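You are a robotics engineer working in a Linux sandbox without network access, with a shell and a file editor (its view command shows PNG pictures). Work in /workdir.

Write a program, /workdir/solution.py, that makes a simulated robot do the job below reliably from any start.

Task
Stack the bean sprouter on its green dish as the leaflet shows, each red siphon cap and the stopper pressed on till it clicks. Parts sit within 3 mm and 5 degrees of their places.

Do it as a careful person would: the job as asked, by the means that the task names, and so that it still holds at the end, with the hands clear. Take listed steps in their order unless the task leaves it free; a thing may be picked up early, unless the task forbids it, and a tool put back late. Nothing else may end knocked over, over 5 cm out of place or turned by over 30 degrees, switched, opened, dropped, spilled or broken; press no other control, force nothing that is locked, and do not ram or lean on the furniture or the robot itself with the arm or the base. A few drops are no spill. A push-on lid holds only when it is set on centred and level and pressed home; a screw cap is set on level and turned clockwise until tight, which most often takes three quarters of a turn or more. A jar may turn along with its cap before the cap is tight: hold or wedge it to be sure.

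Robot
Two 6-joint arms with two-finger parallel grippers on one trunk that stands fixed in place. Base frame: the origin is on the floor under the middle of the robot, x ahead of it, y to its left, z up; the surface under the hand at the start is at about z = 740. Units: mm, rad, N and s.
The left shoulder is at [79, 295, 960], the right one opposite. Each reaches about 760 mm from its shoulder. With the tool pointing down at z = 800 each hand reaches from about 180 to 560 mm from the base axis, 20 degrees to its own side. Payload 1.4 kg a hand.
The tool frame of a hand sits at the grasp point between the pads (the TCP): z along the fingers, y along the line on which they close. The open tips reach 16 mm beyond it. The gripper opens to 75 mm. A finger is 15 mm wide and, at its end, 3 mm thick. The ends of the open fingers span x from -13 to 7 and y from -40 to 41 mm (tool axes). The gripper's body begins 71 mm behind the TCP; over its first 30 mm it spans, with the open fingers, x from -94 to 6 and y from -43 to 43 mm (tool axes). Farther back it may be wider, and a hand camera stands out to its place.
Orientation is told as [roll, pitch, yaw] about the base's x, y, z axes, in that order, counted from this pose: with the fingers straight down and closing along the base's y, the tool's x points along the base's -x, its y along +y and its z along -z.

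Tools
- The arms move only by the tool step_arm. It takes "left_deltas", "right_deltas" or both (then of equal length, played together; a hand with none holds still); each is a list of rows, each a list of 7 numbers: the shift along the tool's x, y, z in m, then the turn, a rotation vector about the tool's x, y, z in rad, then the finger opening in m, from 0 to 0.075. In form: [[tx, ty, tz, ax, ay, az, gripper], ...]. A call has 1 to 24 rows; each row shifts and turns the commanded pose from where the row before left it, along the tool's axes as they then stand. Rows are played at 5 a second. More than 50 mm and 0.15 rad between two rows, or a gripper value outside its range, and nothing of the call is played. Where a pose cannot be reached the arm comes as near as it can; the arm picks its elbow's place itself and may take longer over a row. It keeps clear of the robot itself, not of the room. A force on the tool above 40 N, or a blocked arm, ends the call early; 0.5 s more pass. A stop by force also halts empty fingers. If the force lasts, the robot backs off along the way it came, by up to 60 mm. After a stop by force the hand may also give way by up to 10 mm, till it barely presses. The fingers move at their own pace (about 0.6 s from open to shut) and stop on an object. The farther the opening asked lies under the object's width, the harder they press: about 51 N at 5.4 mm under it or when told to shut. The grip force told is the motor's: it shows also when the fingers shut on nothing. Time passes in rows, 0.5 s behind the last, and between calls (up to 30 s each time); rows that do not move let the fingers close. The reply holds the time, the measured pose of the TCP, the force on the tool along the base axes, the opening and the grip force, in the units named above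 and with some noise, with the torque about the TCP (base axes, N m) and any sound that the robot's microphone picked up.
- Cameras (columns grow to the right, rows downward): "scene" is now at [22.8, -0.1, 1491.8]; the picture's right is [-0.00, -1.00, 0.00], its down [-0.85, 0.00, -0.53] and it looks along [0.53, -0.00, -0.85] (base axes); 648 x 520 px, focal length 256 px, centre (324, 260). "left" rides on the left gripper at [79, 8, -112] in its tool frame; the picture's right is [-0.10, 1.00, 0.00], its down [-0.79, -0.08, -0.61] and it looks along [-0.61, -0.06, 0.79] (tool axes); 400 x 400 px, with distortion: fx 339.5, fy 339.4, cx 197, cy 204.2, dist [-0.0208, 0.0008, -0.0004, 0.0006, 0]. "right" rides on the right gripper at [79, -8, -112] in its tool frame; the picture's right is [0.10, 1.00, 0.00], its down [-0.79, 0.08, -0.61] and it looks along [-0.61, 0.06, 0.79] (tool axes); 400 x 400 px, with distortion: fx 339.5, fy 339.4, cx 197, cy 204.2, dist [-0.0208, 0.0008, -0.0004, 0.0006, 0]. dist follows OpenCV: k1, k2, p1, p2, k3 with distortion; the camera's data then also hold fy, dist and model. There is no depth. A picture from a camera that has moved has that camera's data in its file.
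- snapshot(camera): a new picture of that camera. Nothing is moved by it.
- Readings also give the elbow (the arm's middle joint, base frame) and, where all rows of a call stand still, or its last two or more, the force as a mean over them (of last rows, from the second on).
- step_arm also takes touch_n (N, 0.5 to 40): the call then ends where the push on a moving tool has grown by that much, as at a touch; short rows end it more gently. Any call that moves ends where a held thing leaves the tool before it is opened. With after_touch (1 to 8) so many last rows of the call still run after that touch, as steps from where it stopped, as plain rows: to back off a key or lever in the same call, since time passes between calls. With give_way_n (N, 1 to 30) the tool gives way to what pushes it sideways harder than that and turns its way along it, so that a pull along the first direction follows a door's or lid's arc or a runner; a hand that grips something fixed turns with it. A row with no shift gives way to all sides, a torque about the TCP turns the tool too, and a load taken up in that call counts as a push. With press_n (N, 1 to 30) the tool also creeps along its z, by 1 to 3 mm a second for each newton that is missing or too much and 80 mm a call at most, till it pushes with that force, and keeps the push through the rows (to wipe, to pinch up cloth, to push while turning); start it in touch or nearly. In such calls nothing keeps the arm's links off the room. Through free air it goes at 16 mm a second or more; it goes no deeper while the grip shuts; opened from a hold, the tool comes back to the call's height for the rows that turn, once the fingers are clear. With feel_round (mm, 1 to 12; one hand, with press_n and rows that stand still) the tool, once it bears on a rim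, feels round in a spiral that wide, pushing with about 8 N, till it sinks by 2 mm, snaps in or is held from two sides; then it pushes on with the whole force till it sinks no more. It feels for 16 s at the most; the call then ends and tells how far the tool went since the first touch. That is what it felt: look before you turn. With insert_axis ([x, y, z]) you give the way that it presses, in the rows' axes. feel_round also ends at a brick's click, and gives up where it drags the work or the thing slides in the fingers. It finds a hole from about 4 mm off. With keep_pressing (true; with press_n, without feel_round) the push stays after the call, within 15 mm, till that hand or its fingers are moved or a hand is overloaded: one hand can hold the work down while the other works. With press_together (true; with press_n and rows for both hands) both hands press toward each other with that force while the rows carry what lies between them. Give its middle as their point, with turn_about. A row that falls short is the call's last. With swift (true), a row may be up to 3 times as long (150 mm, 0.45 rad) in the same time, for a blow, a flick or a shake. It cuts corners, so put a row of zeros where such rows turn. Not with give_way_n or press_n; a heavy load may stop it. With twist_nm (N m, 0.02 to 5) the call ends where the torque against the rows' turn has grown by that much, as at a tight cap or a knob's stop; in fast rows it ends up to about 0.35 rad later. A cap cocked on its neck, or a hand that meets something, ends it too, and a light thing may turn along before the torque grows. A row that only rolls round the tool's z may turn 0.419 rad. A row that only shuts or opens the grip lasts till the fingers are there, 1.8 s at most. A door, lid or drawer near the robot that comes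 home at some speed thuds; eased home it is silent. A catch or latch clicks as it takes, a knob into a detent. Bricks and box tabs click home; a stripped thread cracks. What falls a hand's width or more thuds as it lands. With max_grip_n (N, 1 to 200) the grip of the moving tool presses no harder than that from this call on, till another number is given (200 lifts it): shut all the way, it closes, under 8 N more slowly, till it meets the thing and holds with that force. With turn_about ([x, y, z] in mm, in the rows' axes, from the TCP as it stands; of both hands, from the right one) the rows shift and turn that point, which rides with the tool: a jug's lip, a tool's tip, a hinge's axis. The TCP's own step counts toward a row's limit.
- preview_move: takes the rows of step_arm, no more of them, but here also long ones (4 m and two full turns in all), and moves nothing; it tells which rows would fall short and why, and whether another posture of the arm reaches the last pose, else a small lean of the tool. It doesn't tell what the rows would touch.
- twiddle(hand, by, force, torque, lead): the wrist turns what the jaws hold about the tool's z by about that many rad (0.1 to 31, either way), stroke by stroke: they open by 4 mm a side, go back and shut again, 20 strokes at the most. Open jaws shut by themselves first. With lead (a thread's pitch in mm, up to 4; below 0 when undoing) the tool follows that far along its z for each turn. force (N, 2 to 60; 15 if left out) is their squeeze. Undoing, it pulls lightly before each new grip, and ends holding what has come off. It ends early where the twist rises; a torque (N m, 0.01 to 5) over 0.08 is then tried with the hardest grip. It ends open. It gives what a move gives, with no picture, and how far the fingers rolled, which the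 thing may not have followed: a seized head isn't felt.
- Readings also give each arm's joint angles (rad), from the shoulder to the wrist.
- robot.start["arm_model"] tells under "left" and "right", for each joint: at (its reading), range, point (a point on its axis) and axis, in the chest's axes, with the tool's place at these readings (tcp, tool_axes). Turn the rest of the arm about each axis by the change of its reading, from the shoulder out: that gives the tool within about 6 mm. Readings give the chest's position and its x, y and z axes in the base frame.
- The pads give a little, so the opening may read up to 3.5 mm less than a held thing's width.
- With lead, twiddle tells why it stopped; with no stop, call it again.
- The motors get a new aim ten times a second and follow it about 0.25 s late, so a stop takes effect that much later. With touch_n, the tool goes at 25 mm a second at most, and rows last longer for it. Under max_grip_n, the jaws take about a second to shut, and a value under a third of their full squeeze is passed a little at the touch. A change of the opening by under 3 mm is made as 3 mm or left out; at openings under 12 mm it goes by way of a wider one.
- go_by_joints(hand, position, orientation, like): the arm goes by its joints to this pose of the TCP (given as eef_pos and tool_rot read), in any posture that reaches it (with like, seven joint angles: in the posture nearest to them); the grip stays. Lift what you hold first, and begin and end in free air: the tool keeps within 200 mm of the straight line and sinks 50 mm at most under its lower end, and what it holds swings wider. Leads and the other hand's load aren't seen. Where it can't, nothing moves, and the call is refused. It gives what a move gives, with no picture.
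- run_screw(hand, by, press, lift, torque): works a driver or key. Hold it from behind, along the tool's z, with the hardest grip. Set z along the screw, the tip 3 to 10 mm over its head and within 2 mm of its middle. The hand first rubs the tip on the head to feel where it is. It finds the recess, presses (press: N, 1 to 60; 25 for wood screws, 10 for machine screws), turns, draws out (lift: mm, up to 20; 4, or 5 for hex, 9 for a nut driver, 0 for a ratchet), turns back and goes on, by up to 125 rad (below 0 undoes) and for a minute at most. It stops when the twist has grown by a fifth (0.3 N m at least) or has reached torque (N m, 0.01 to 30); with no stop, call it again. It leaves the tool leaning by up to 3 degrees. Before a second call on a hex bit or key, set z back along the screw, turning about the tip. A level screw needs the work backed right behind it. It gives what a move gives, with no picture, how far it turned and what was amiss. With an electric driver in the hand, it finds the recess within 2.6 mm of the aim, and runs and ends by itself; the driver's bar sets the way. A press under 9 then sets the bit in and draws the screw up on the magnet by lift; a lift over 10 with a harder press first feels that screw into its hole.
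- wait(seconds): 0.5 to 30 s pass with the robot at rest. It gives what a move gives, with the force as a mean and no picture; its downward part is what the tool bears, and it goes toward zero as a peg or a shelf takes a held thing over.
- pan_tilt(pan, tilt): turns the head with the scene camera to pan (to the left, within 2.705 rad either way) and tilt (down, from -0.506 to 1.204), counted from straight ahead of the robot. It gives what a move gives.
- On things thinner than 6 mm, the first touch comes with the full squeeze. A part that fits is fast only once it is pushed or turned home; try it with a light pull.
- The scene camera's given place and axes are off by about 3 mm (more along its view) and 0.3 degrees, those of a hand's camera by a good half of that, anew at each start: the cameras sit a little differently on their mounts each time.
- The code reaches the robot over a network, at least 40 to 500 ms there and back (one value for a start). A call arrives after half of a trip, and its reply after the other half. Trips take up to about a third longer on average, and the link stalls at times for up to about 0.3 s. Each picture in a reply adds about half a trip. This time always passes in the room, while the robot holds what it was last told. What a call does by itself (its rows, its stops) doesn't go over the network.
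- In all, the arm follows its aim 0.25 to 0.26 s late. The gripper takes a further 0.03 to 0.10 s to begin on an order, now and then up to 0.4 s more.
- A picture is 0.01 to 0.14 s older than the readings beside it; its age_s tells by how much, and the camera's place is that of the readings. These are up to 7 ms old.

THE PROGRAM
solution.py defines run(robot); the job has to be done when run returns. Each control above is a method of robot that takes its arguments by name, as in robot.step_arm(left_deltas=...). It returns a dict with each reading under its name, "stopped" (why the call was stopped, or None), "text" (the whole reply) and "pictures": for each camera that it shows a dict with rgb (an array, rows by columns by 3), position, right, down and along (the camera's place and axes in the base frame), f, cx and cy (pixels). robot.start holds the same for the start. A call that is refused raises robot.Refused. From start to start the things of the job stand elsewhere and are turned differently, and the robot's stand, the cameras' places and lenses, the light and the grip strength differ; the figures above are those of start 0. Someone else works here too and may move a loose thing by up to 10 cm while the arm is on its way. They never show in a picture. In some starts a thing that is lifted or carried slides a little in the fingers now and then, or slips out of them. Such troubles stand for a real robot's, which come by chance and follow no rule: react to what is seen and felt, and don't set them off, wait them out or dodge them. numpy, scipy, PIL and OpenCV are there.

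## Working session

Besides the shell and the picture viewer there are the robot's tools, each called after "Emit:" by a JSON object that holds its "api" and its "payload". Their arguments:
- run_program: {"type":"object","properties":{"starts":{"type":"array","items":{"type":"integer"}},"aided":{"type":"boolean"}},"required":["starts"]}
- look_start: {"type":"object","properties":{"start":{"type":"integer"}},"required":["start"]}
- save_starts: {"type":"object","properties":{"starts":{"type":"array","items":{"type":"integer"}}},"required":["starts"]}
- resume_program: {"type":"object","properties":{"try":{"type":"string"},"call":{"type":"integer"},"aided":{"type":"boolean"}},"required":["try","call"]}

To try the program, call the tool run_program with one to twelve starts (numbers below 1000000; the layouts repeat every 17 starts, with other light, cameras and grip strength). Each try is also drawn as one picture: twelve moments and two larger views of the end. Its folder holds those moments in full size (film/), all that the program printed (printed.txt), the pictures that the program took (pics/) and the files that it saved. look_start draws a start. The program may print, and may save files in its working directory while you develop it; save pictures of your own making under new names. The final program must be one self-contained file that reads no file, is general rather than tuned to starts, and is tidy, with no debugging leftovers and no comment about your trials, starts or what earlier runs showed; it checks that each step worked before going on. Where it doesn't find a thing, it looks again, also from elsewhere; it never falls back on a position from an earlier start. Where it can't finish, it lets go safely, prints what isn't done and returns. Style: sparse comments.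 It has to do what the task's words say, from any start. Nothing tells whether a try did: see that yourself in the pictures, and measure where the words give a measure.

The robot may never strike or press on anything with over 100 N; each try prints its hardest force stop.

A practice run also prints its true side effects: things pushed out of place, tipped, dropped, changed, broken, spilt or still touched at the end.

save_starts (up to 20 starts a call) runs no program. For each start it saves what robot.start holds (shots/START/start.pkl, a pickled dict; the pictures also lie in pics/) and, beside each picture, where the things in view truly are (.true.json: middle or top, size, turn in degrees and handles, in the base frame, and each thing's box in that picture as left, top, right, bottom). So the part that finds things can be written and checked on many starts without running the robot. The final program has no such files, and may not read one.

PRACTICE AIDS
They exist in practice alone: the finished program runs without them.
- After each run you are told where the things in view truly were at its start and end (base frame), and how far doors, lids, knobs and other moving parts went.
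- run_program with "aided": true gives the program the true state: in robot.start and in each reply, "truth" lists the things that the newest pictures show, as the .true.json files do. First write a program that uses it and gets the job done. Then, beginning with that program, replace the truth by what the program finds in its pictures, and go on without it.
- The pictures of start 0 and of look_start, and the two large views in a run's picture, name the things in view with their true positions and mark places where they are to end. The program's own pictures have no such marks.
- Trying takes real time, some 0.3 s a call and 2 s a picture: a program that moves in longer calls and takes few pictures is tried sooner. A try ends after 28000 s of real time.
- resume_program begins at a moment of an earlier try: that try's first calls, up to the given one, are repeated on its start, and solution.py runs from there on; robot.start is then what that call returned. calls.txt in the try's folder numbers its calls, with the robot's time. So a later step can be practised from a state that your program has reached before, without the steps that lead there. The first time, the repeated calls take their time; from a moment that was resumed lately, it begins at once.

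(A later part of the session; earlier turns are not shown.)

```bash
cd /workdir && wc -l src/*.py && cat src/a_geo.py src/b_vis.py
```

```text
  184 src/a_geo.py
  215 src/b_vis.py
  335 src/c_arm.py
  634 src/d_job.py
 1368 total
"""Stacks the bean sprouter on its dish. Units: mm, rad, N."""
import itertools
import re
from contextlib import suppress
from copy import copy
from dataclasses import dataclass, field, replace
from functools import lru_cache

import cv2
import numpy as np
from scipy import ndimage
from scipy.spatial.transform import Rotation

TABLE = 740.0
UP = np.array([0.0, 0.0, 1.0])
FLAT = np.array([1.0, 1.0, 0.0])
DOWN_AXES = np.diag([-1.0, 1.0, -1.0])
COMPASS = np.array([[np.cos(angle), np.sin(angle), 0] for angle in np.arange(12) * np.pi / 6])


# Geometry

def norm(v):
    return np.linalg.norm(v, axis=-1)


def apart(a, b):
    return norm((a - b) * FLAT)


def unit(v):
    return v / np.maximum(norm(v), 1e-9)[..., None]


def turn(vector):
    return cv2.Rodrigues(np.asarray(vector, float))[0]


def turn_of(matrix):
    return Rotation.from_matrix(matrix).as_rotvec()


def angle_between(a, b):
    return np.arctan2(norm(np.cross(a, b)), a @ b)


def turn_between(a, b):
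    return turn(unit(np.cross(a, b)) * angle_between(a, b))


def angle_about(axis, a, b):
    return np.arctan2(np.linalg.det([axis, a, b]), a @ b - (axis @ a) * (axis @ b))


def leaning(yaw, pitch):
    """Tool axes with level jaws and the fingers leaning by pitch toward the heading yaw."""
    return turn(UP * yaw) @ turn([0, -pitch, 0]) @ DOWN_AXES


@dataclass(eq=False)
class Pose:
    pos: np.ndarray
    axes: np.ndarray

    def shifted(self, shift):
        return Pose(self.pos + shift, self.axes)

    def inverse(self):
        return Pose(-self.pos @ self.axes, self.axes.T)

    def carry(self, points):
        return self.pos + points @ self.axes.T


class Shape:
    """A solid of revolution, given by its section (radius, height) and the corners that show as lines."""

    def __init__(self, name, colour, section, creases=()):
        self.name, self.colour, self.creases = name, colour, creases
        self.section = np.array(section, float)
        self.radius, self.height = self.section.max(0)
        self.small = self.radius < 30
        self.contrast = 0.45 if colour == "red" else 0.7
        self.normals = unit((np.roll(self.section, -1, 0) - self.section)[:, ::-1] * [1, -1])
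        solid = np.zeros((250, 350), np.uint8)
        cv2.fillPoly(solid, [np.int32(np.round(5 * self.section)) + [0, 5]], 1)
        self.solid = cv2.erode(solid, np.ones((3, 3))) > 0


SPIGOT = [(59, 0), (61.5, 3), (61.5, 6.8), (66, 6.8)]
BOWL = [(0, 0), *SPIGOT, (66, 44), (64.1, 44), (62.6, 42), (62.6, 9)]
DISH = Shape("dish", "dull green", [(0, 0), (62, 0), (66, 6), (66, 40), (62.6, 40), (61.1, 38), (61.1, 4), (0, 4)], [3])
TRAY = Shape("tray", "white", [*BOWL, (5, 9), (5, 22), (3.5, 24), (1.7, 24), (1.7, 9), (0, 9)], [12])
CAPPED_TRAY = Shape("tray", "white", [*BOWL, (10.2, 9), (10.2, 27.7), (8.3, 30.3), (0, 30.3)])
DOME = [*SPIGOT, (66, 10.3), (18.1, 14), (16.1, 16), (16.1, 26)]
LID = Shape("lid", "vivid green", [(9, 0), *DOME, (10.7, 26), (9, 24)], [10])
CLOSED_LID = Shape("lid", "vivid green", [(0, 0), *DOME, (13.2, 26), (13.2, 39), (12, 40.3), (0, 40.3)])
CAP = Shape("siphon cap", "red", [(6.7, 0), (10.2, 0), (10.2, 20.7), (8.3, 23.3), (0, 23.3), (0, 19), (5.2, 19),
                                  (5.2, 1.5)], [1, 3, 7])
STOPPER = Shape("stopper", "white", [(0, 0), (7.1, 0), (8.6, 1.5), (8.6, 10), (13.2, 10), (13.2, 23), (12, 24.3),
                                     (0, 24.3)], [1, 4])


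@dataclass(eq=False)
class Thing:
    """A part in its place. A sighting also tells the share of edges that match and the way it is least sure of."""
    shape: Shape
    foot: np.ndarray
    axis: np.ndarray = field(default_factory=UP.copy)
    match: float = 0.0
    doubt: np.ndarray = field(default_factory=UP.copy)

    def at(self, height):
        return self.foot + self.axis * height

    @property
    def middle(self):
        return self.at(self.shape.height / 2)

    @property
    def tilt(self):
        return angle_between(self.axis, UP)

    @property
    def toppled(self):
        return self.tilt > 0.9

    @property
    def bottom(self):
        return self.foot[2] + (self.shape.section @ [-np.sin(self.tilt), self.axis[2]]).min()

    @property
    def top(self):
        return self.foot[2] + (self.shape.section @ [np.sin(self.tilt), self.axis[2]]).max()

    def shifted(self, shift):
        return replace(self, foot=self.foot + shift)

    def carried(self, pose):
        return replace(self, foot=pose.carry(self.foot), axis=pose.axes @ self.axis)

    def pointing(self, axis):
        return replace(self, foot=self.middle - axis * self.shape.height / 2, axis=axis)

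    def hull(self):
        """Points round both ends of the cylinder that holds the thing."""
        angles = np.arange(24) * np.pi / 12
        ring = self.shape.radius * np.c_[np.cos(angles), np.sin(angles)] @ np.linalg.svd(self.axis[None])[2][1:]
        return np.vstack([end + ring * k for end in (self.foot, self.at(self.shape.height)) for k in (0.4, 1)])

    def outline(self, eye, spacing):
        """Points and tangents of the contours that face an eye, hidden ones included."""
        section, normals = self.shape.section, self.shape.normals
        rise = self.axis @ (eye - self.foot)
        away, toward = norm(eye - self.at(rise)), unit(eye - self.at(rise))
        points, tangents = [], []
        for k, ((r, z), (next_r, next_z)) in enumerate(zip(section, np.roll(section, -1, 0))):
            if r == 0:
                continue
            before, after = normals[k - 1], normals[k]
            a = np.linspace(0, 2 * np.pi, max(16, int(2 * np.pi * r / spacing)), endpoint=False)
            sight = np.c_[away * np.cos(a) - r, np.full(len(a), rise - z)]
            faces = (sight @ before > 0).astype(int) + (sight @ after > 0)
            convex = before[0] * after[1] > before[1] * after[0]
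            a = a[(faces == 1) & convex | (faces == 2) & (k in self.shape.creases)]
            points.append(np.c_[r * np.cos(a), r * np.sin(a), np.full(len(a), z)])
            tangents.append(np.c_[-np.sin(a), np.cos(a), np.zeros(len(a))])
            if next_r == r and next_z - z > 5 and away > r:
                heights = np.arange(z + 0.5, next_z, spacing)[:, None]
                for side in (-1, 1):
                    points.append([r * r / away, side * r * np.sqrt(1 - (r / away) ** 2), 0] + heights * UP)
                    tangents.append(0 * heights + UP)
        frame = np.array([toward, np.cross(self.axis, toward), self.axis])
        return self.foot + np.vstack(points) @ frame, np.vstack(tangents) @ frame

    def hides(self, eye, points):
        rays, start = unit(eye - points), points - self.foot
        t = np.arange(0.4, 150, 0.8)
        z = (start @ self.axis)[:, None] + (rays @ self.axis)[:, None] * t
        rr = (start * start).sum(1)[:, None] + 2 * (start * rays).sum(1)[:, None] * t + t * t - z * z
        rows, columns = np.int32(5 * z + 5.5), np.int32(5 * np.sqrt(np.maximum(rr, 0)) + 0.5)
        return self.shape.solid[np.clip(rows, 0, 249), np.minimum(columns, 349)].any(1)


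# Vision

CELL = 2.0
MAP = np.dstack(np.meshgrid(np.arange(160, 860, CELL), np.arange(-700, 660, CELL), 0.0, indexing="ij"))


def disc(radius):
    size = 2 * int(radius) + 1
    return cv2.getStructuringElement(cv2.MORPH_ELLIPSE, (size, size))


def ramp(value, low, high):
    return np.clip((value - low) / (high - low), 0, 1)


def camera_pose(picture):
    axes = np.array([picture["right"], picture["down"], picture["along"]]).T
    return Pose(np.array(picture["position"], float), turn(turn_of(axes)))


class View:
    """A picture with its camera. Pixels that are not free are hidden by something and are left out."""

    def __init__(self, picture, camera):
        self.eye, self.axes = camera.pos, camera.axes
        self.focal = np.array([picture["f"], picture.get("fy", picture["f"])])
        self.centre = np.array([picture["cx"], picture["cy"]])
        self.dist = np.array(picture.get("dist", np.zeros(5)), float)
        r, g, b = cv2.split(cv2.GaussianBlur(np.float32(picture["rgb"]), (0, 0), 0.8))
        self.rgb = picture["rgb"]  #DBG
        total = r + g + b + 1
        self.tones = np.dstack([total / 3, 1.5 * (r - g), 1.5 * ((r + g) / 2 - b)])
        self.free = np.ones(r.shape, bool)
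        purple, warm = (r - 2 * g + b) / total, (r - b) / total
        pale = (abs(purple) < 0.04) & (abs(warm) < 0.09) & (total > 1.25 * np.median(total))
        warm = warm - (np.median(warm[pale]) if pale.sum() > 100 else 0)
        green, vivid = ramp(-purple, 0.04, 0.08) * ramp((g - r) / total, -0.02, 0.02), ramp(-purple, 0.22, 0.32)
        self.colours = {
            "red": ramp(purple, 0.1, 0.26),
            "dull green": green * (1 - 0.35 * vivid),
            "vivid green": green * (0.65 + 0.35 * vivid),
            "blue": ramp(-warm, 0.06, 0.14),
            "white": ramp(abs(purple), 0.07, 0.035) * ramp(abs(warm), 0.13, 0.05)
            * ramp(total / np.median(total), 0.55, 0.85)}

    def project(self, points):
        c = (points - self.eye) @ self.axes
        x, y = c[..., 0] / np.maximum(c[..., 2], 1), c[..., 1] / np.maximum(c[..., 2], 1)
        k1, k2, p1, p2, k3 = self.dist
        rr = np.minimum(x * x + y * y, 1.5)
        k = 1 + rr * (k1 + rr * (k2 + rr * k3))
        bent = [x * k + 2 * p1 * x * y + p2 * (rr + 2 * x * x), y * k + p1 * (rr + 2 * y * y) + 2 * p2 * x * y]
        return np.stack(bent, -1) * self.focal + self.centre

    def ray(self, pixel):
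        xy = ((pixel - self.centre) / self.focal).reshape(1, 1, 2)
        return unit(self.axes @ np.append(cv2.undistortPoints(xy, np.eye(3), self.dist), 1))

    def at_height(self, point, z):
        """The point at a given height on the line of sight through another."""
        return self.eye + (point - self.eye) * (z - self.eye[2]) / (point - self.eye)[2]

    def scale(self, thing):
        return self.focal[0] / norm(thing.middle - self.eye)

    @staticmethod
    def sample(image, pixels):
        return cv2.remap(image, np.float32(pixels), None, cv2.INTER_LINEAR, borderMode=cv2.BORDER_REPLICATE)

    def shows(self, pixels):
        size = np.array(self.free.shape[::-1])
        index = np.int32(np.round(np.clip(pixels, 0, size - 1)))
        return ((pixels > 3) & (pixels < size - 4)).all(-1) & self.free[index[..., 1], index[..., 0]]

    def cover(self, points, margin=0):
        """The pixels within the convex hull of some points."""
        mask = np.zeros(self.free.shape, np.uint8)
        pixels = np.int32(np.round(np.clip(self.project(points), -9999, 9999)))
        cv2.fillConvexPoly(mask, cv2.convexHull(pixels), 1)
        return cv2.dilate(mask, disc(margin)) > 0

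    def silhouette(self, thing, margin=0):
        return self.cover(thing.outline(self.eye, 4)[0], margin)

    def without(self, things, margin=3.0):
        view = copy(self)
        for thing in things:
            view.free = view.free & ~self.silhouette(thing, 1 + margin * self.scale(thing))
        return view

    def tint(self, thing):
        """The share of a thing's silhouette that has its colour."""
        inside = self.silhouette(thing) & self.free
        return self.colours[thing.shape.colour][inside].sum() / (inside.sum() + 1)

    def spots(self, shape, floor=TABLE):
        """Places where a patch of the shape's colour and size stands out, the likeliest first."""
        pixels = self.project(MAP + UP * (floor + shape.height / 2))
        seen = np.float32(self.shows(pixels))
        colour = self.sample(self.colours[shape.colour], pixels) * seen
        rim = shape.radius + 0.35 * shape.height
        kernels = [np.float32(disc(r / CELL)) for r in (shape.radius, rim, rim + 14)]
        sums, areas = ([cv2.filter2D(image, -1, k, borderType=cv2.BORDER_CONSTANT) for k in kernels]
                       for image in (colour, seen))
        score = (sums[0] / np.maximum(areas[0], 0.6 * kernels[0].sum())
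                 - (sums[2] - sums[1]) / (areas[2] - areas[1] + 1) * (1.5 if shape.small else 0.7))
        found = []
        while score.max() > shape.contrast and len(found) < 6:
            place = MAP.reshape(-1, 3)[score.argmax()]
            found.append(Thing(shape, place + UP * floor, match=score.max()))
            score[norm(MAP - place) < 1.7 * shape.radius] = 0
        return found

    def contour(self, thing, spacing, others=()):
        """The visible contour of a thing: points, their pixels and the normals in the picture."""
        points, tangents = thing.outline(self.eye, spacing / self.scale(thing))
        for other in (thing, *others):
            keep = ~other.hides(self.eye, points)
            points, tangents = points[keep], tangents[keep]
        pixels = self.project(points)
        return points, pixels, unit(self.project(points + 0.2 * tangents) - pixels)[:, ::-1] * [1, -1]

    def search(self, thing, within, others=()):
        """Shifts a thing across the picture, by some mm at most, to where edges and colour match best."""
        small, reach = thing.shape.small, int(within * self.scale(thing)) + 1
        _, pixels, normals = self.contour(thing, 2 if small else 4, others)
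        near = (abs(pixels - self.centre) < self.centre + reach).all(1)
        if not near.any():
            return thing
        pixels, normals = np.int32(np.round(pixels[near])), normals[near]
        bins = np.int32(np.round(np.arctan2(normals[:, 1], normals[:, 0]) / np.pi * 12)) % 12
        window = np.dstack(np.meshgrid(*map(np.arange, pixels.min(0) - reach, pixels.max(0) + reach + 1)))
        tones = cv2.GaussianBlur(self.sample(self.tones, window), (0, 0), 1)
        gx, gy = cv2.Sobel(tones, cv2.CV_32F, 1, 0) / 8, cv2.Sobel(tones, cv2.CV_32F, 0, 1) / 8
        strength = np.hypot(norm(gx), norm(gy)) + 1e-3
        weight = (0.2 + cv2.dilate(self.sample(self.colours[thing.shape.colour], window), disc(3))) * self.shows(window)
        score = np.zeros((2 * reach + 1, 2 * reach + 1))
        for k in range(12):
            across = norm(gx * np.cos(k * np.pi / 12) + gy * np.sin(k * np.pi / 12))
            edge = np.float32((across / strength) ** 12 * across / (across + 6) * weight)
            edge = cv2.GaussianBlur(cv2.dilate(edge, disc(1)), (0, 0), 1 if small else 1.5)
            for x, y in pixels[bins == k] - pixels.min(0):
                score += edge[y:y + 2 * reach + 1, x:x + 2 * reach + 1]
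        shift = np.array(np.unravel_index(score.argmax(), score.shape))[::-1] - reach
        swing = turn_between(thing.middle - self.eye, self.ray(self.project(thing.middle) + shift))
        return thing.shifted(self.eye + swing @ (thing.middle - self.eye) - thing.middle)

    def edges(self, pixels, normals, reach):
        """How far along each normal the nearest clear edge lies, and how clear it is."""
        steps = np.arange(-reach - 1, reach + 1.01, 0.5)
        line = pixels[:, None] + normals[:, None] * steps[:, None]
        tones = self.sample(self.tones, line)
        slope = norm(tones[:, 2:] - tones[:, :-2]) * self.shows(line[:, 1:-1])
        a, b, c, steps = slope[:, :-2], slope[:, 1:-1], slope[:, 2:], steps[2:-2]
        peak = (b >= a) & (b > c) & (a > 0) & (c > 0)
        best = np.arange(len(pixels)), (np.sqrt(b) * peak * np.exp(-(steps / reach) ** 2)).argmax(1)
        a, b, c, peak = a[best], b[best], c[best], peak[best]
        offsets = steps[best[1]] + peak * 0.25 * (a - c) / np.minimum(a - 2 * b + c, -1e-6)
        return offsets, peak * b * b / (b * b + 64) * self.shows(pixels)

    def fit(self, guess, tilt, others=(), slide=20.0, reach=None):
        """Fits a thing's contour to the edges; tilt and slide tell how far off the guess may be."""
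        thing, prior = guess, np.repeat([slide, tilt], [3, 2]) ** -2.0
        for span in np.round(np.geomspace(reach or (5 if guess.shape.small else 9), 1.6, 7)):
            points, pixels, normals = self.contour(thing, 1.5 if thing.shape.small else 3, others)
            shown = self.shows(pixels).sum()
            if shown < 15:
                return replace(guess, match=0.0)
            offsets, clear = self.edges(pixels, normals, span)
            hinges = np.linalg.svd(thing.axis[None])[2][1:]
            motions = [*np.eye(3), *(np.cross(hinge, points - thing.foot) for hinge in hinges)]
            slopes = np.array([((self.project(points + 1e-3 * m) - pixels) * normals).sum(1) for m in motions]).T * 1e3
            back = np.r_[guess.foot - thing.foot, hinges @ np.cross(thing.axis, guess.axis)]
            step = np.zeros(5)
            for share in (1, 0.5, 0.3, 0.25):
                weights = clear / (1 + ((offsets - slopes @ step) / (share * span)) ** 2) ** 2 / (0.5 * span) ** 2
                step = np.linalg.solve(slopes.T * weights @ slopes + np.diag(prior),
                                       slopes.T * weights @ offsets + prior * back)
            hits = (abs(offsets - slopes @ step) < 1) & (clear > 0.2)
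            doubt = np.linalg.eigh(slopes[hits, :3].T @ slopes[hits, :3])[1][:, 0]
            thing = Thing(thing.shape, thing.foot + step[:3], turn(step[3:] @ hinges) @ thing.axis,
                          hits.sum() / max(shown, 0.3 * len(pixels)), doubt)
        dbg_fit(self, thing, pixels + normals * (slopes @ step)[:, None], hits)  #DBG
        return thing

    def locate(self, guess, within, tilt, others=()):
        """The thing near a guess, or None where the picture does not show it."""
        thing = self.fit(self.search(guess, within, others), tilt, others)
        return thing if thing.match > 0.35 and self.tint(thing) > 0.25 else None

    def support(self, thing):
        """How much of the picture speaks for a sighting. Of a cap's ends, just the open one looks dark."""
        facing = thing.axis @ unit(self.eye - thing.middle)
        if thing.shape is CAP and abs(facing) > 0.35:
            end = self.project(thing.at(CAP.height * (facing > 0)))
            light = self.sample(self.tones, end[None, None])[0, 0, 0] / np.median(self.tones[self.silhouette(thing), 0])
            if light < 0.45 if facing > 0 else light > 0.8:
                return -np.inf
        return (thing.match - 0.5) * self.shows(self.contour(thing, 1.5)[1]).sum()

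    def examine(self, guess, within):
        """Like locate, for a thing that may have tilted or toppled."""
        if guess.shape.small:
            found = [self.locate(guess.pointing(axis), within, 0.01) for axis in (UP, -UP)]
            axes = [*COMPASS, *unit(COMPASS + 0.55 * UP)] if guess.shape is STOPPER else COMPASS
        else:
            found = [self.locate(guess, within, 0.05)]
            axes = unit(UP + np.vstack([0.15 * COMPASS, 0.37 * COMPASS]))
        bar = max((thing.match + 0.12 for thing in found if thing), default=0.55)
        if bar < 0.88:
            tilted = [self.locate(guess.pointing(axis), within, 0.15) for axis in axes]
            found += [thing for thing in tilted if thing and thing.match > bar]
        return max(filter(None, found), default=None,
                   key=lambda thing: self.support(thing) * (1.25 if thing.axis @ guess.axis > 0.9 else 1))
```

```bash
cd /workdir && cat src/c_arm.py
```

```text
# Arms

JAW_ROOM = 24
WIDE_OPEN = 75
JOINTS = [0, 1, 3, 4, 5, 6]
JOINT_STIFFNESS = np.array([80, 80, 80, 10, 10, 10]) * 1e3
FINGER = np.array([[-94, 24, -55], [-94, 3, -55], [-7.9, 0, 14.9], [6.6, 0.5, 16.9], [5.6, 3.2, 12],
                   [5.9, 7.3, -12.2], [6.7, 24.4, -55.2], [7, 27, -68]])
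WRIST = np.array([-44, 0, -240])
PALM = np.array(list(itertools.product((-94, -60, -27, 6), (-48, 0, 48), (-71, -110, -160, -220))), float)
CAMERA = np.array([(x, y, z) for x, z in ((78, -95), (92, -105), (108, -125), (35, -125)) for y in (-26, 0, 26)], float)


class Trouble(Exception):
    """A step did not work; it may be tried again."""


class Unseen(Trouble):
    """A picture does not show a thing where it was expected."""


def fingers(gap):
    """Points along the outline of each finger, in tool axes."""
    points = np.vstack([np.linspace(a, b, int(norm(b - a) / 9) + 2) for a, b in zip(FINGER, FINGER[1:])])
    return [(points + [0, gap / 2, 0]) * [1, side, 1] for side in (-1, 1)]


@lru_cache
def hand_points(gap):
    return np.vstack([*fingers(gap), PALM, CAMERA])


def column(thing):
    """The upright cylinder (x, y, radius, top) that holds a thing, with more berth the higher it stands."""
    radius = thing.shape.radius + 0.25 * thing.shape.height * np.sin(thing.tilt) + 0.06 * (thing.bottom - TABLE)
    return [*thing.middle[:2], radius, thing.top]


def relief(thing):
    """Columns for the wall or knob of a big part, for reaching what lies in or on it."""
    top = thing.foot[2] + thing.shape.height
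    if thing.shape is LID:
        return [[*thing.foot[:2], 16, top]]
    return [[*(thing.foot + turn(UP * a)[0] * 82)[:2], 20, top] for a in np.arange(32) * np.pi / 16]


def gaps(points, columns):
    """How far each point is beside and above each column."""
    columns = np.reshape(columns, (-1, 4))
    return norm(points[:, None, :2] - columns[:, :2]) - columns[:, 2], points[:, None, 2] - columns[:, 3]


def clearance(points, columns):
    return np.maximum(*gaps(points, columns)).min(initial=999)


def lift_over(points, columns, side, top):
    beside, above = gaps(points, columns)
    return (top - above[beside < side]).max(initial=0)


class Chain:
    """Closed-form kinematics of one arm, built from the robot's arm model."""

    def __init__(self, start, side):
        model, chest = start["arm_model"][side], np.array(start["chest position"])
        self.at = np.array(model["at"])[JOINTS]
        self.range = np.array(model["range"])[JOINTS]
        self.point = np.array(model["point"])[JOINTS] + chest
        self.axis = unit(np.array(model["axis"])[JOINTS])
        self.tool = Pose(np.array(model["tcp"]) + chest, turn(turn_of(np.array(model["tool_axes"]).T)))
        self.wrist = self.point[5] + self.axis[5] * (self.axis[5] @ (self.point[4] - self.point[5]))

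    def forward(self, q):
        rot, shift = np.eye(3), np.zeros(3)
        for point, axis, angle in zip(self.point, self.axis, q - self.at):
            step = turn(axis * angle)
            shift, rot = shift + rot @ (point - step @ point), rot @ step
        return Pose(rot @ self.tool.pos + shift, rot @ self.tool.axes)

    def inverse(self, pose):
        """Joint angles for a pose, and the reach that the arm has to spare there."""
        a, p = self.axis, self.point
        rot = pose.axes @ self.tool.axes.T
        wrist = pose.pos + rot @ (self.wrist - self.tool.pos)
        base = angle_about(a[0], self.wrist - p[0], wrist - p[0])
        back = turn(-a[0] * base)
        rot, wrist = back @ rot, p[0] + back @ (wrist - p[0])
        roll_axis = rot @ a[5]
        side = np.sign(np.linalg.det([a[1], a[4], a[5]]))
        swing = side * (np.arcsin(np.clip(a[1] @ roll_axis, -1, 1)) - np.arcsin(a[1] @ a[5]))
        swung = turn(a[4] * swing)
        pitch = angle_about(a[1], swung @ a[5], roll_axis)
        pitched = turn(a[1] * pitch)
        roll = angle_about(a[5], a[4], swung.T @ pitched.T @ rot @ a[4])
        span = wrist - pitched @ (self.wrist - p[3]) - p[1]
        upper, fore = p[2] - p[1], p[3] - p[2]
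        cosine = (span @ span - upper @ upper - fore @ fore) / (2 * norm(upper) * norm(fore))
        bent = angle_about(a[1], upper, fore)
        elbow = np.sign(bent) * np.arccos(np.clip(cosine, -1, 1)) - bent
        shoulder = angle_about(a[1], upper + turn(a[1] * elbow) @ fore, span)
        q = self.at + [base, shoulder, elbow, pitch - shoulder - elbow, swing, roll]
        q[5] = (q[5] + np.pi) % (2 * np.pi) - np.pi
        return q, norm(upper) + norm(fore) - norm(span)

    def slack(self, pose):
        """How well a pose is reached, in mm of reach or its like in joint travel; below 0 it is not."""
        q, spare = self.inverse(pose)
        travel = np.minimum(q - self.range[:, 0], self.range[:, 1] - q).min()
        return min(spare - 5, 200 * (travel - 0.03))

    def pushing(self, pose, force):
        """The pose to command so that the soft joints bear straight down on something at this pose."""
        q = self.inverse(pose)[0]
        levers = np.array([self.forward(q + step).pos[2] - self.forward(q).pos[2] for step in 1e-4 * np.eye(6)]) / 1e-4
        return self.forward(q - force * levers / JOINT_STIFFNESS)


class Arm:
    """One arm. Its readings are off by a bias and a lean, which it learns from looking at level things."""

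    def __init__(self, robot, side):
        self.robot, self.side, self.sign = robot, side, 1 if side == "left" else -1
        self.chain = Chain(robot.start, side)
        self.shoulder = self.chain.point[0] * FLAT
        self.bias, self.lean = np.zeros(3), np.zeros(3)
        self.held, self.latched, self.registered, self.stopped = None, False, False, False
        self.read(robot.start)
        self.command, self.opening = self.reading, WIDE_OPEN
        camera, tool = camera_pose(robot.start["pictures"][side]), self.reading.inverse()
        self.mount = Pose(tool.carry(camera.pos), tool.axes @ camera.axes)
        self.rest = Pose(np.array([250, 490 * self.sign, TABLE + 250]), leaning(0.8 * self.sign, 0.17))

    def read(self, reply):
        axes = Rotation.from_euler("xyz", reply[self.side + "_tool_rot"]).as_matrix() @ DOWN_AXES
        self.reading = Pose(np.array(reply[self.side + "_eef_pos"], float), axes)
        self.gap, self.joints = reply[self.side + "_finger_gap"], reply[self.side + "_joint angles"]
        self.force = np.array(reply[self.side + "_contact_force"])  #DBG

    def heading(self, pos):
        return np.arctan2(*(pos - self.shoulder)[1::-1])

    def outward(self, pos):
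        return unit(pos * FLAT - self.shoulder)

    def true(self, reading):
        lean = turn(UP * self.heading(reading.pos)) @ self.lean
        return Pose(reading.pos + self.bias, turn(lean) @ reading.axes)

    def as_read(self, pose):
        lean = turn(UP * self.heading(pose.pos - self.bias)) @ self.lean
        return Pose(pose.pos - self.bias, turn(-lean) @ pose.axes)

    @property
    def pose(self):
        return self.true(self.reading)

    @property
    def aim(self):
        return self.true(self.command)

    @property
    def load(self):
        return self.held.carried(self.pose)

    def register(self, seen, known):
        """Learns the errors of the readings from how a thing at a known place was seen."""
        pos, level = self.pose.pos, turn_between(seen.axis, known.axis)
        self.lean = self.lean + turn(-UP * self.heading(pos)) @ turn_of(level)
        self.bias = self.bias + known.foot - pos - level @ (seen.foot - pos)

    def body_room(self, pose):
        camera = pose.carry(self.mount.pos) - self.bias
        trunk = np.interp(camera[2], (900, 1000), (188, 165))
        return min(apart(camera, self.shoulder) - 135, camera[0] - trunk, pose.carry(WRIST)[0] - 140)

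    def slack(self, pose):
        return min(self.chain.slack(self.as_read(pose)), self.body_room(pose))

    def reachable(self, pose):
        """The pose, drawn in, pushed out or leaned as far as needed to be in reach."""
        for _ in range(100):
            if self.slack(pose) >= 0:
                return pose
            out = self.outward(pose.pos)
            leaned = Pose(pose.pos, turn(0.006 * np.cross(out, UP)) @ pose.axes)
            pose = max(pose.shifted(3 * out), pose.shifted(-3 * out), leaned, key=self.slack)
        raise Trouble(f"a pose is out of the {self.side} arm's reach")

    def play(self, commands):
        rows = []
        for command in commands:
            shift, rot = self.command.inverse().carry(command.pos), self.command.axes.T @ command.axes
            rows.append([float(x) for x in (*shift / 1000, *turn_of(rot), self.opening / 1000)])
            self.command = command
        for first in range(0, len(rows), 24):
            reply = self.robot.step_arm(**{self.side + "_deltas": rows[first:first + 24]})
            self.read(reply)
            for sound in re.findall("snap|pop", " ".join(re.findall("heard.*", reply["text"]))):
                self.latched = sound == "snap"
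            stop = reply["stopped"] or "out of reach" in reply["text"] and "out of reach"
            if stop:
                self.command, self.stopped = self.reading, True
            if self.held and self.gap < 2:
                self.held, stop = None, "the part has slipped out"
            if stop:
                raise Trouble(f"the {self.side} arm stopped: {stop}")

    def restate(self):
        """Rows only add to the commanded pose, which a stop has changed; this sets it outright."""
        angles = Rotation.from_matrix(self.command.axes @ DOWN_AXES).as_euler("xyz")
        with suppress(self.robot.Refused):
            self.read(self.robot.go_by_joints(hand=self.side, position=self.command.pos.tolist(),
                                              orientation=angles.tolist(), like=list(self.joints)))
            self.stopped = False

    def follow(self, poses, step=30.0, pause=0):
        """Moves through poses in straight lines, by so many mm a row, and pauses for some rows."""
        commands = [self.command]
        for pose in poses:
            start, end = commands[-1], self.as_read(pose)
            shift, swing = end.pos - start.pos, turn_of(end.axes @ start.axes.T)
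            count = int(max(norm(shift) / step, norm(swing) / 0.13)) + 1
            for t in np.arange(1, count + 1) / count:
                commands.append(Pose(start.pos + t * shift, turn(t * swing) @ start.axes))
        self.play(commands[1:] + commands[-1:] * pause)

    def nudge(self, shift, swing=(0, 0, 0), step=5.0):
        self.follow([self.reachable(Pose(self.aim.pos + shift, turn(swing) @ self.aim.axes))], step, pause=1)

    def settle(self, pos, within=1.2):
        """Works off what sag and friction leave between the tool and its goal; tells whether it got near."""
        for _ in range(4):
            if not within < norm(pos - self.pose.pos) < 10 * within:
                break
            self.nudge(np.clip(0.7 * (pos - self.pose.pos), -3.5 * within, 3.5 * within))
        return norm(pos - self.pose.pos) < 4

        self.opening = min(opening, WIDE_OPEN)
        self.play([self.command] * 3)

    def grip(self, pose, width):
        """Comes straight down on a pose and shuts the fingers on something of a given width."""
        self.follow([pose.shifted(UP * 36)], 8, pause=1)
        self.settle(pose.pos + UP * 36, 3)
        self.nudge(UP * (pose.pos - self.pose.pos + 2), step=8)
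        if self.settle(pose.pos):
            dbg("  before grip", self.pose.pos - pose.pos, "lag", self.pose.pos - self.aim.pos)  #DBG
            self.set_grip(0)
        dbg("  at grasp", self.pose.pos - pose.pos, "gap", self.gap, "lag", self.pose.pos - self.aim.pos)  #DBG
        if abs(self.gap - width) > 3.5:
            self.release()
            raise Trouble(f"the {self.side} hand missed its grip")

    def lower(self, depth):
        """Lowers the hand by about some depth, until it rests lightly on something."""
        goal = self.chain.pushing(self.command.shifted(-UP * depth), 1.2)
        for _ in range(12):
            self.follow([self.true(goal)], 3, pause=1)
            if self.reading.pos[2] - self.command.pos[2] > 6.5:
                return
            goal = self.chain.pushing(self.command.shifted(-UP), 0.5)
        raise Trouble(f"the {self.side} hand felt nothing under it")

    def release(self):
        """Takes the strain off, lets go and draws the hand up."""
        self.held = None
        self.follow([self.pose], 5, pause=1)
        self.set_grip(self.gap + JAW_ROOM)
        self.nudge(UP * 45, step=10)

    def press(self):
        """Bears down and eases off, harder each time; tells whether the part has snapped on and not popped off."""
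        rest = self.reading
        for peak in (20, 25, 30):
            forces = [*np.linspace(3, peak, 12), peak, peak, peak, *np.linspace(peak, 1.5, 9)]
            with suppress(Trouble):
                self.play([self.chain.pushing(rest, force) for force in forces])
            dbg("     press", peak, self.force, self.reading.pos - rest.pos, self.latched)  #DBG
            if self.latched:
                return True
            if not self.held or norm(self.reading.pos - rest.pos) > 8:
                raise Trouble("the part gave way under the press")
        return False

    def body(self, pose, gap):
        """Points on the hand, on what it holds and under the forearm."""
        points = pose.carry(np.vstack([hand_points(gap), *([self.held.hull()] if self.held else [])]))
        forearm = np.linspace(pose.carry(WRIST), self.chain.point[1], 16)[:10] - 40 * UP
        side = 35 * np.cross(UP, self.outward(pose.pos))
        return np.vstack([points, forearm - side, forearm + side])

    def travel(self, goal, columns):
        """Goes up, swings about the shoulder just clear of the columns, and comes down on the goal."""
        start, goal = self.aim, self.reachable(goal)
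        gap, sag = max(self.gap, self.opening), UP * max(0, start.pos[2] - self.pose.pos[2])
        sweep = self.heading(goal.pos) - self.heading(start.pos)
        shift = turn(-UP * sweep) @ (goal.pos - self.shoulder) + self.shoulder - start.pos
        twist = self.chain.inverse(goal)[0][5] - self.chain.inverse(start)[0][5]
        twist = twist * self.chain.axis[5] @ self.chain.tool.axes
        swing = turn_of(turn(-UP * sweep) @ goal.axes @ turn(-twist) @ start.axes.T)
        path = []
        for t in np.linspace(0, 1, int(norm(self.body(goal, gap) - self.body(start, gap)).max() / 22) + 2):
            about = turn(UP * sweep * t)
            path.append(Pose(self.shoulder + about @ (start.pos + t * shift - self.shoulder),
                             about @ turn(t * swing) @ start.axes @ turn(t * twist)))
        columns = [*columns, [0, 0, 9999, TABLE]]
        heights = np.array([pose.pos[2] + lift_over(self.body(pose, gap) - sag, columns, 35, 22) for pose in path])
        heights = np.minimum(np.maximum.accumulate(heights), np.maximum.accumulate(heights[::-1])[::-1])
        path = [self.reachable(pose.shifted(UP * (z - pose.pos[2]))) for pose, z in zip(path, heights)]
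        self.follow([*path, goal], 30 if self.held else 45, pause=2)

    def look(self):
        picture = self.robot.snapshot(camera=self.side)["pictures"][self.side]
        camera, back = camera_pose(picture), self.mount.inverse()
        self.reading = Pose(camera.carry(back.pos), camera.axes @ back.axes)
        view = View(picture, Pose(self.pose.carry(self.mount.pos), self.pose.axes @ self.mount.axes))
        view.free[int(view.centre[1] + 0.29 * view.focal[1]):] = False
        for finger in fingers(self.gap):
            view.free &= ~view.cover(self.pose.carry(finger), 9)
        return view

    def check_held(self, within, others=()):
        """Looks how the held thing now sits in the fingers, and gives the picture."""
        view, guess = self.look(), self.load
        free = view.free
        view.free = free | guess.shape.small
        thing = view.fit(view.search(guess, within, others), 0.02 if guess.shape.small else 0.05, others)
        view.free = free
        if thing.match > 0.6:
            self.held = thing.carried(self.pose.inverse())
        dbg("  held", thing.carried(self.pose.inverse()), "moved", norm(thing.middle - guess.middle), np.degrees(angle_between(thing.axis, guess.axis)), self.gap)  #DBG
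        return view
```

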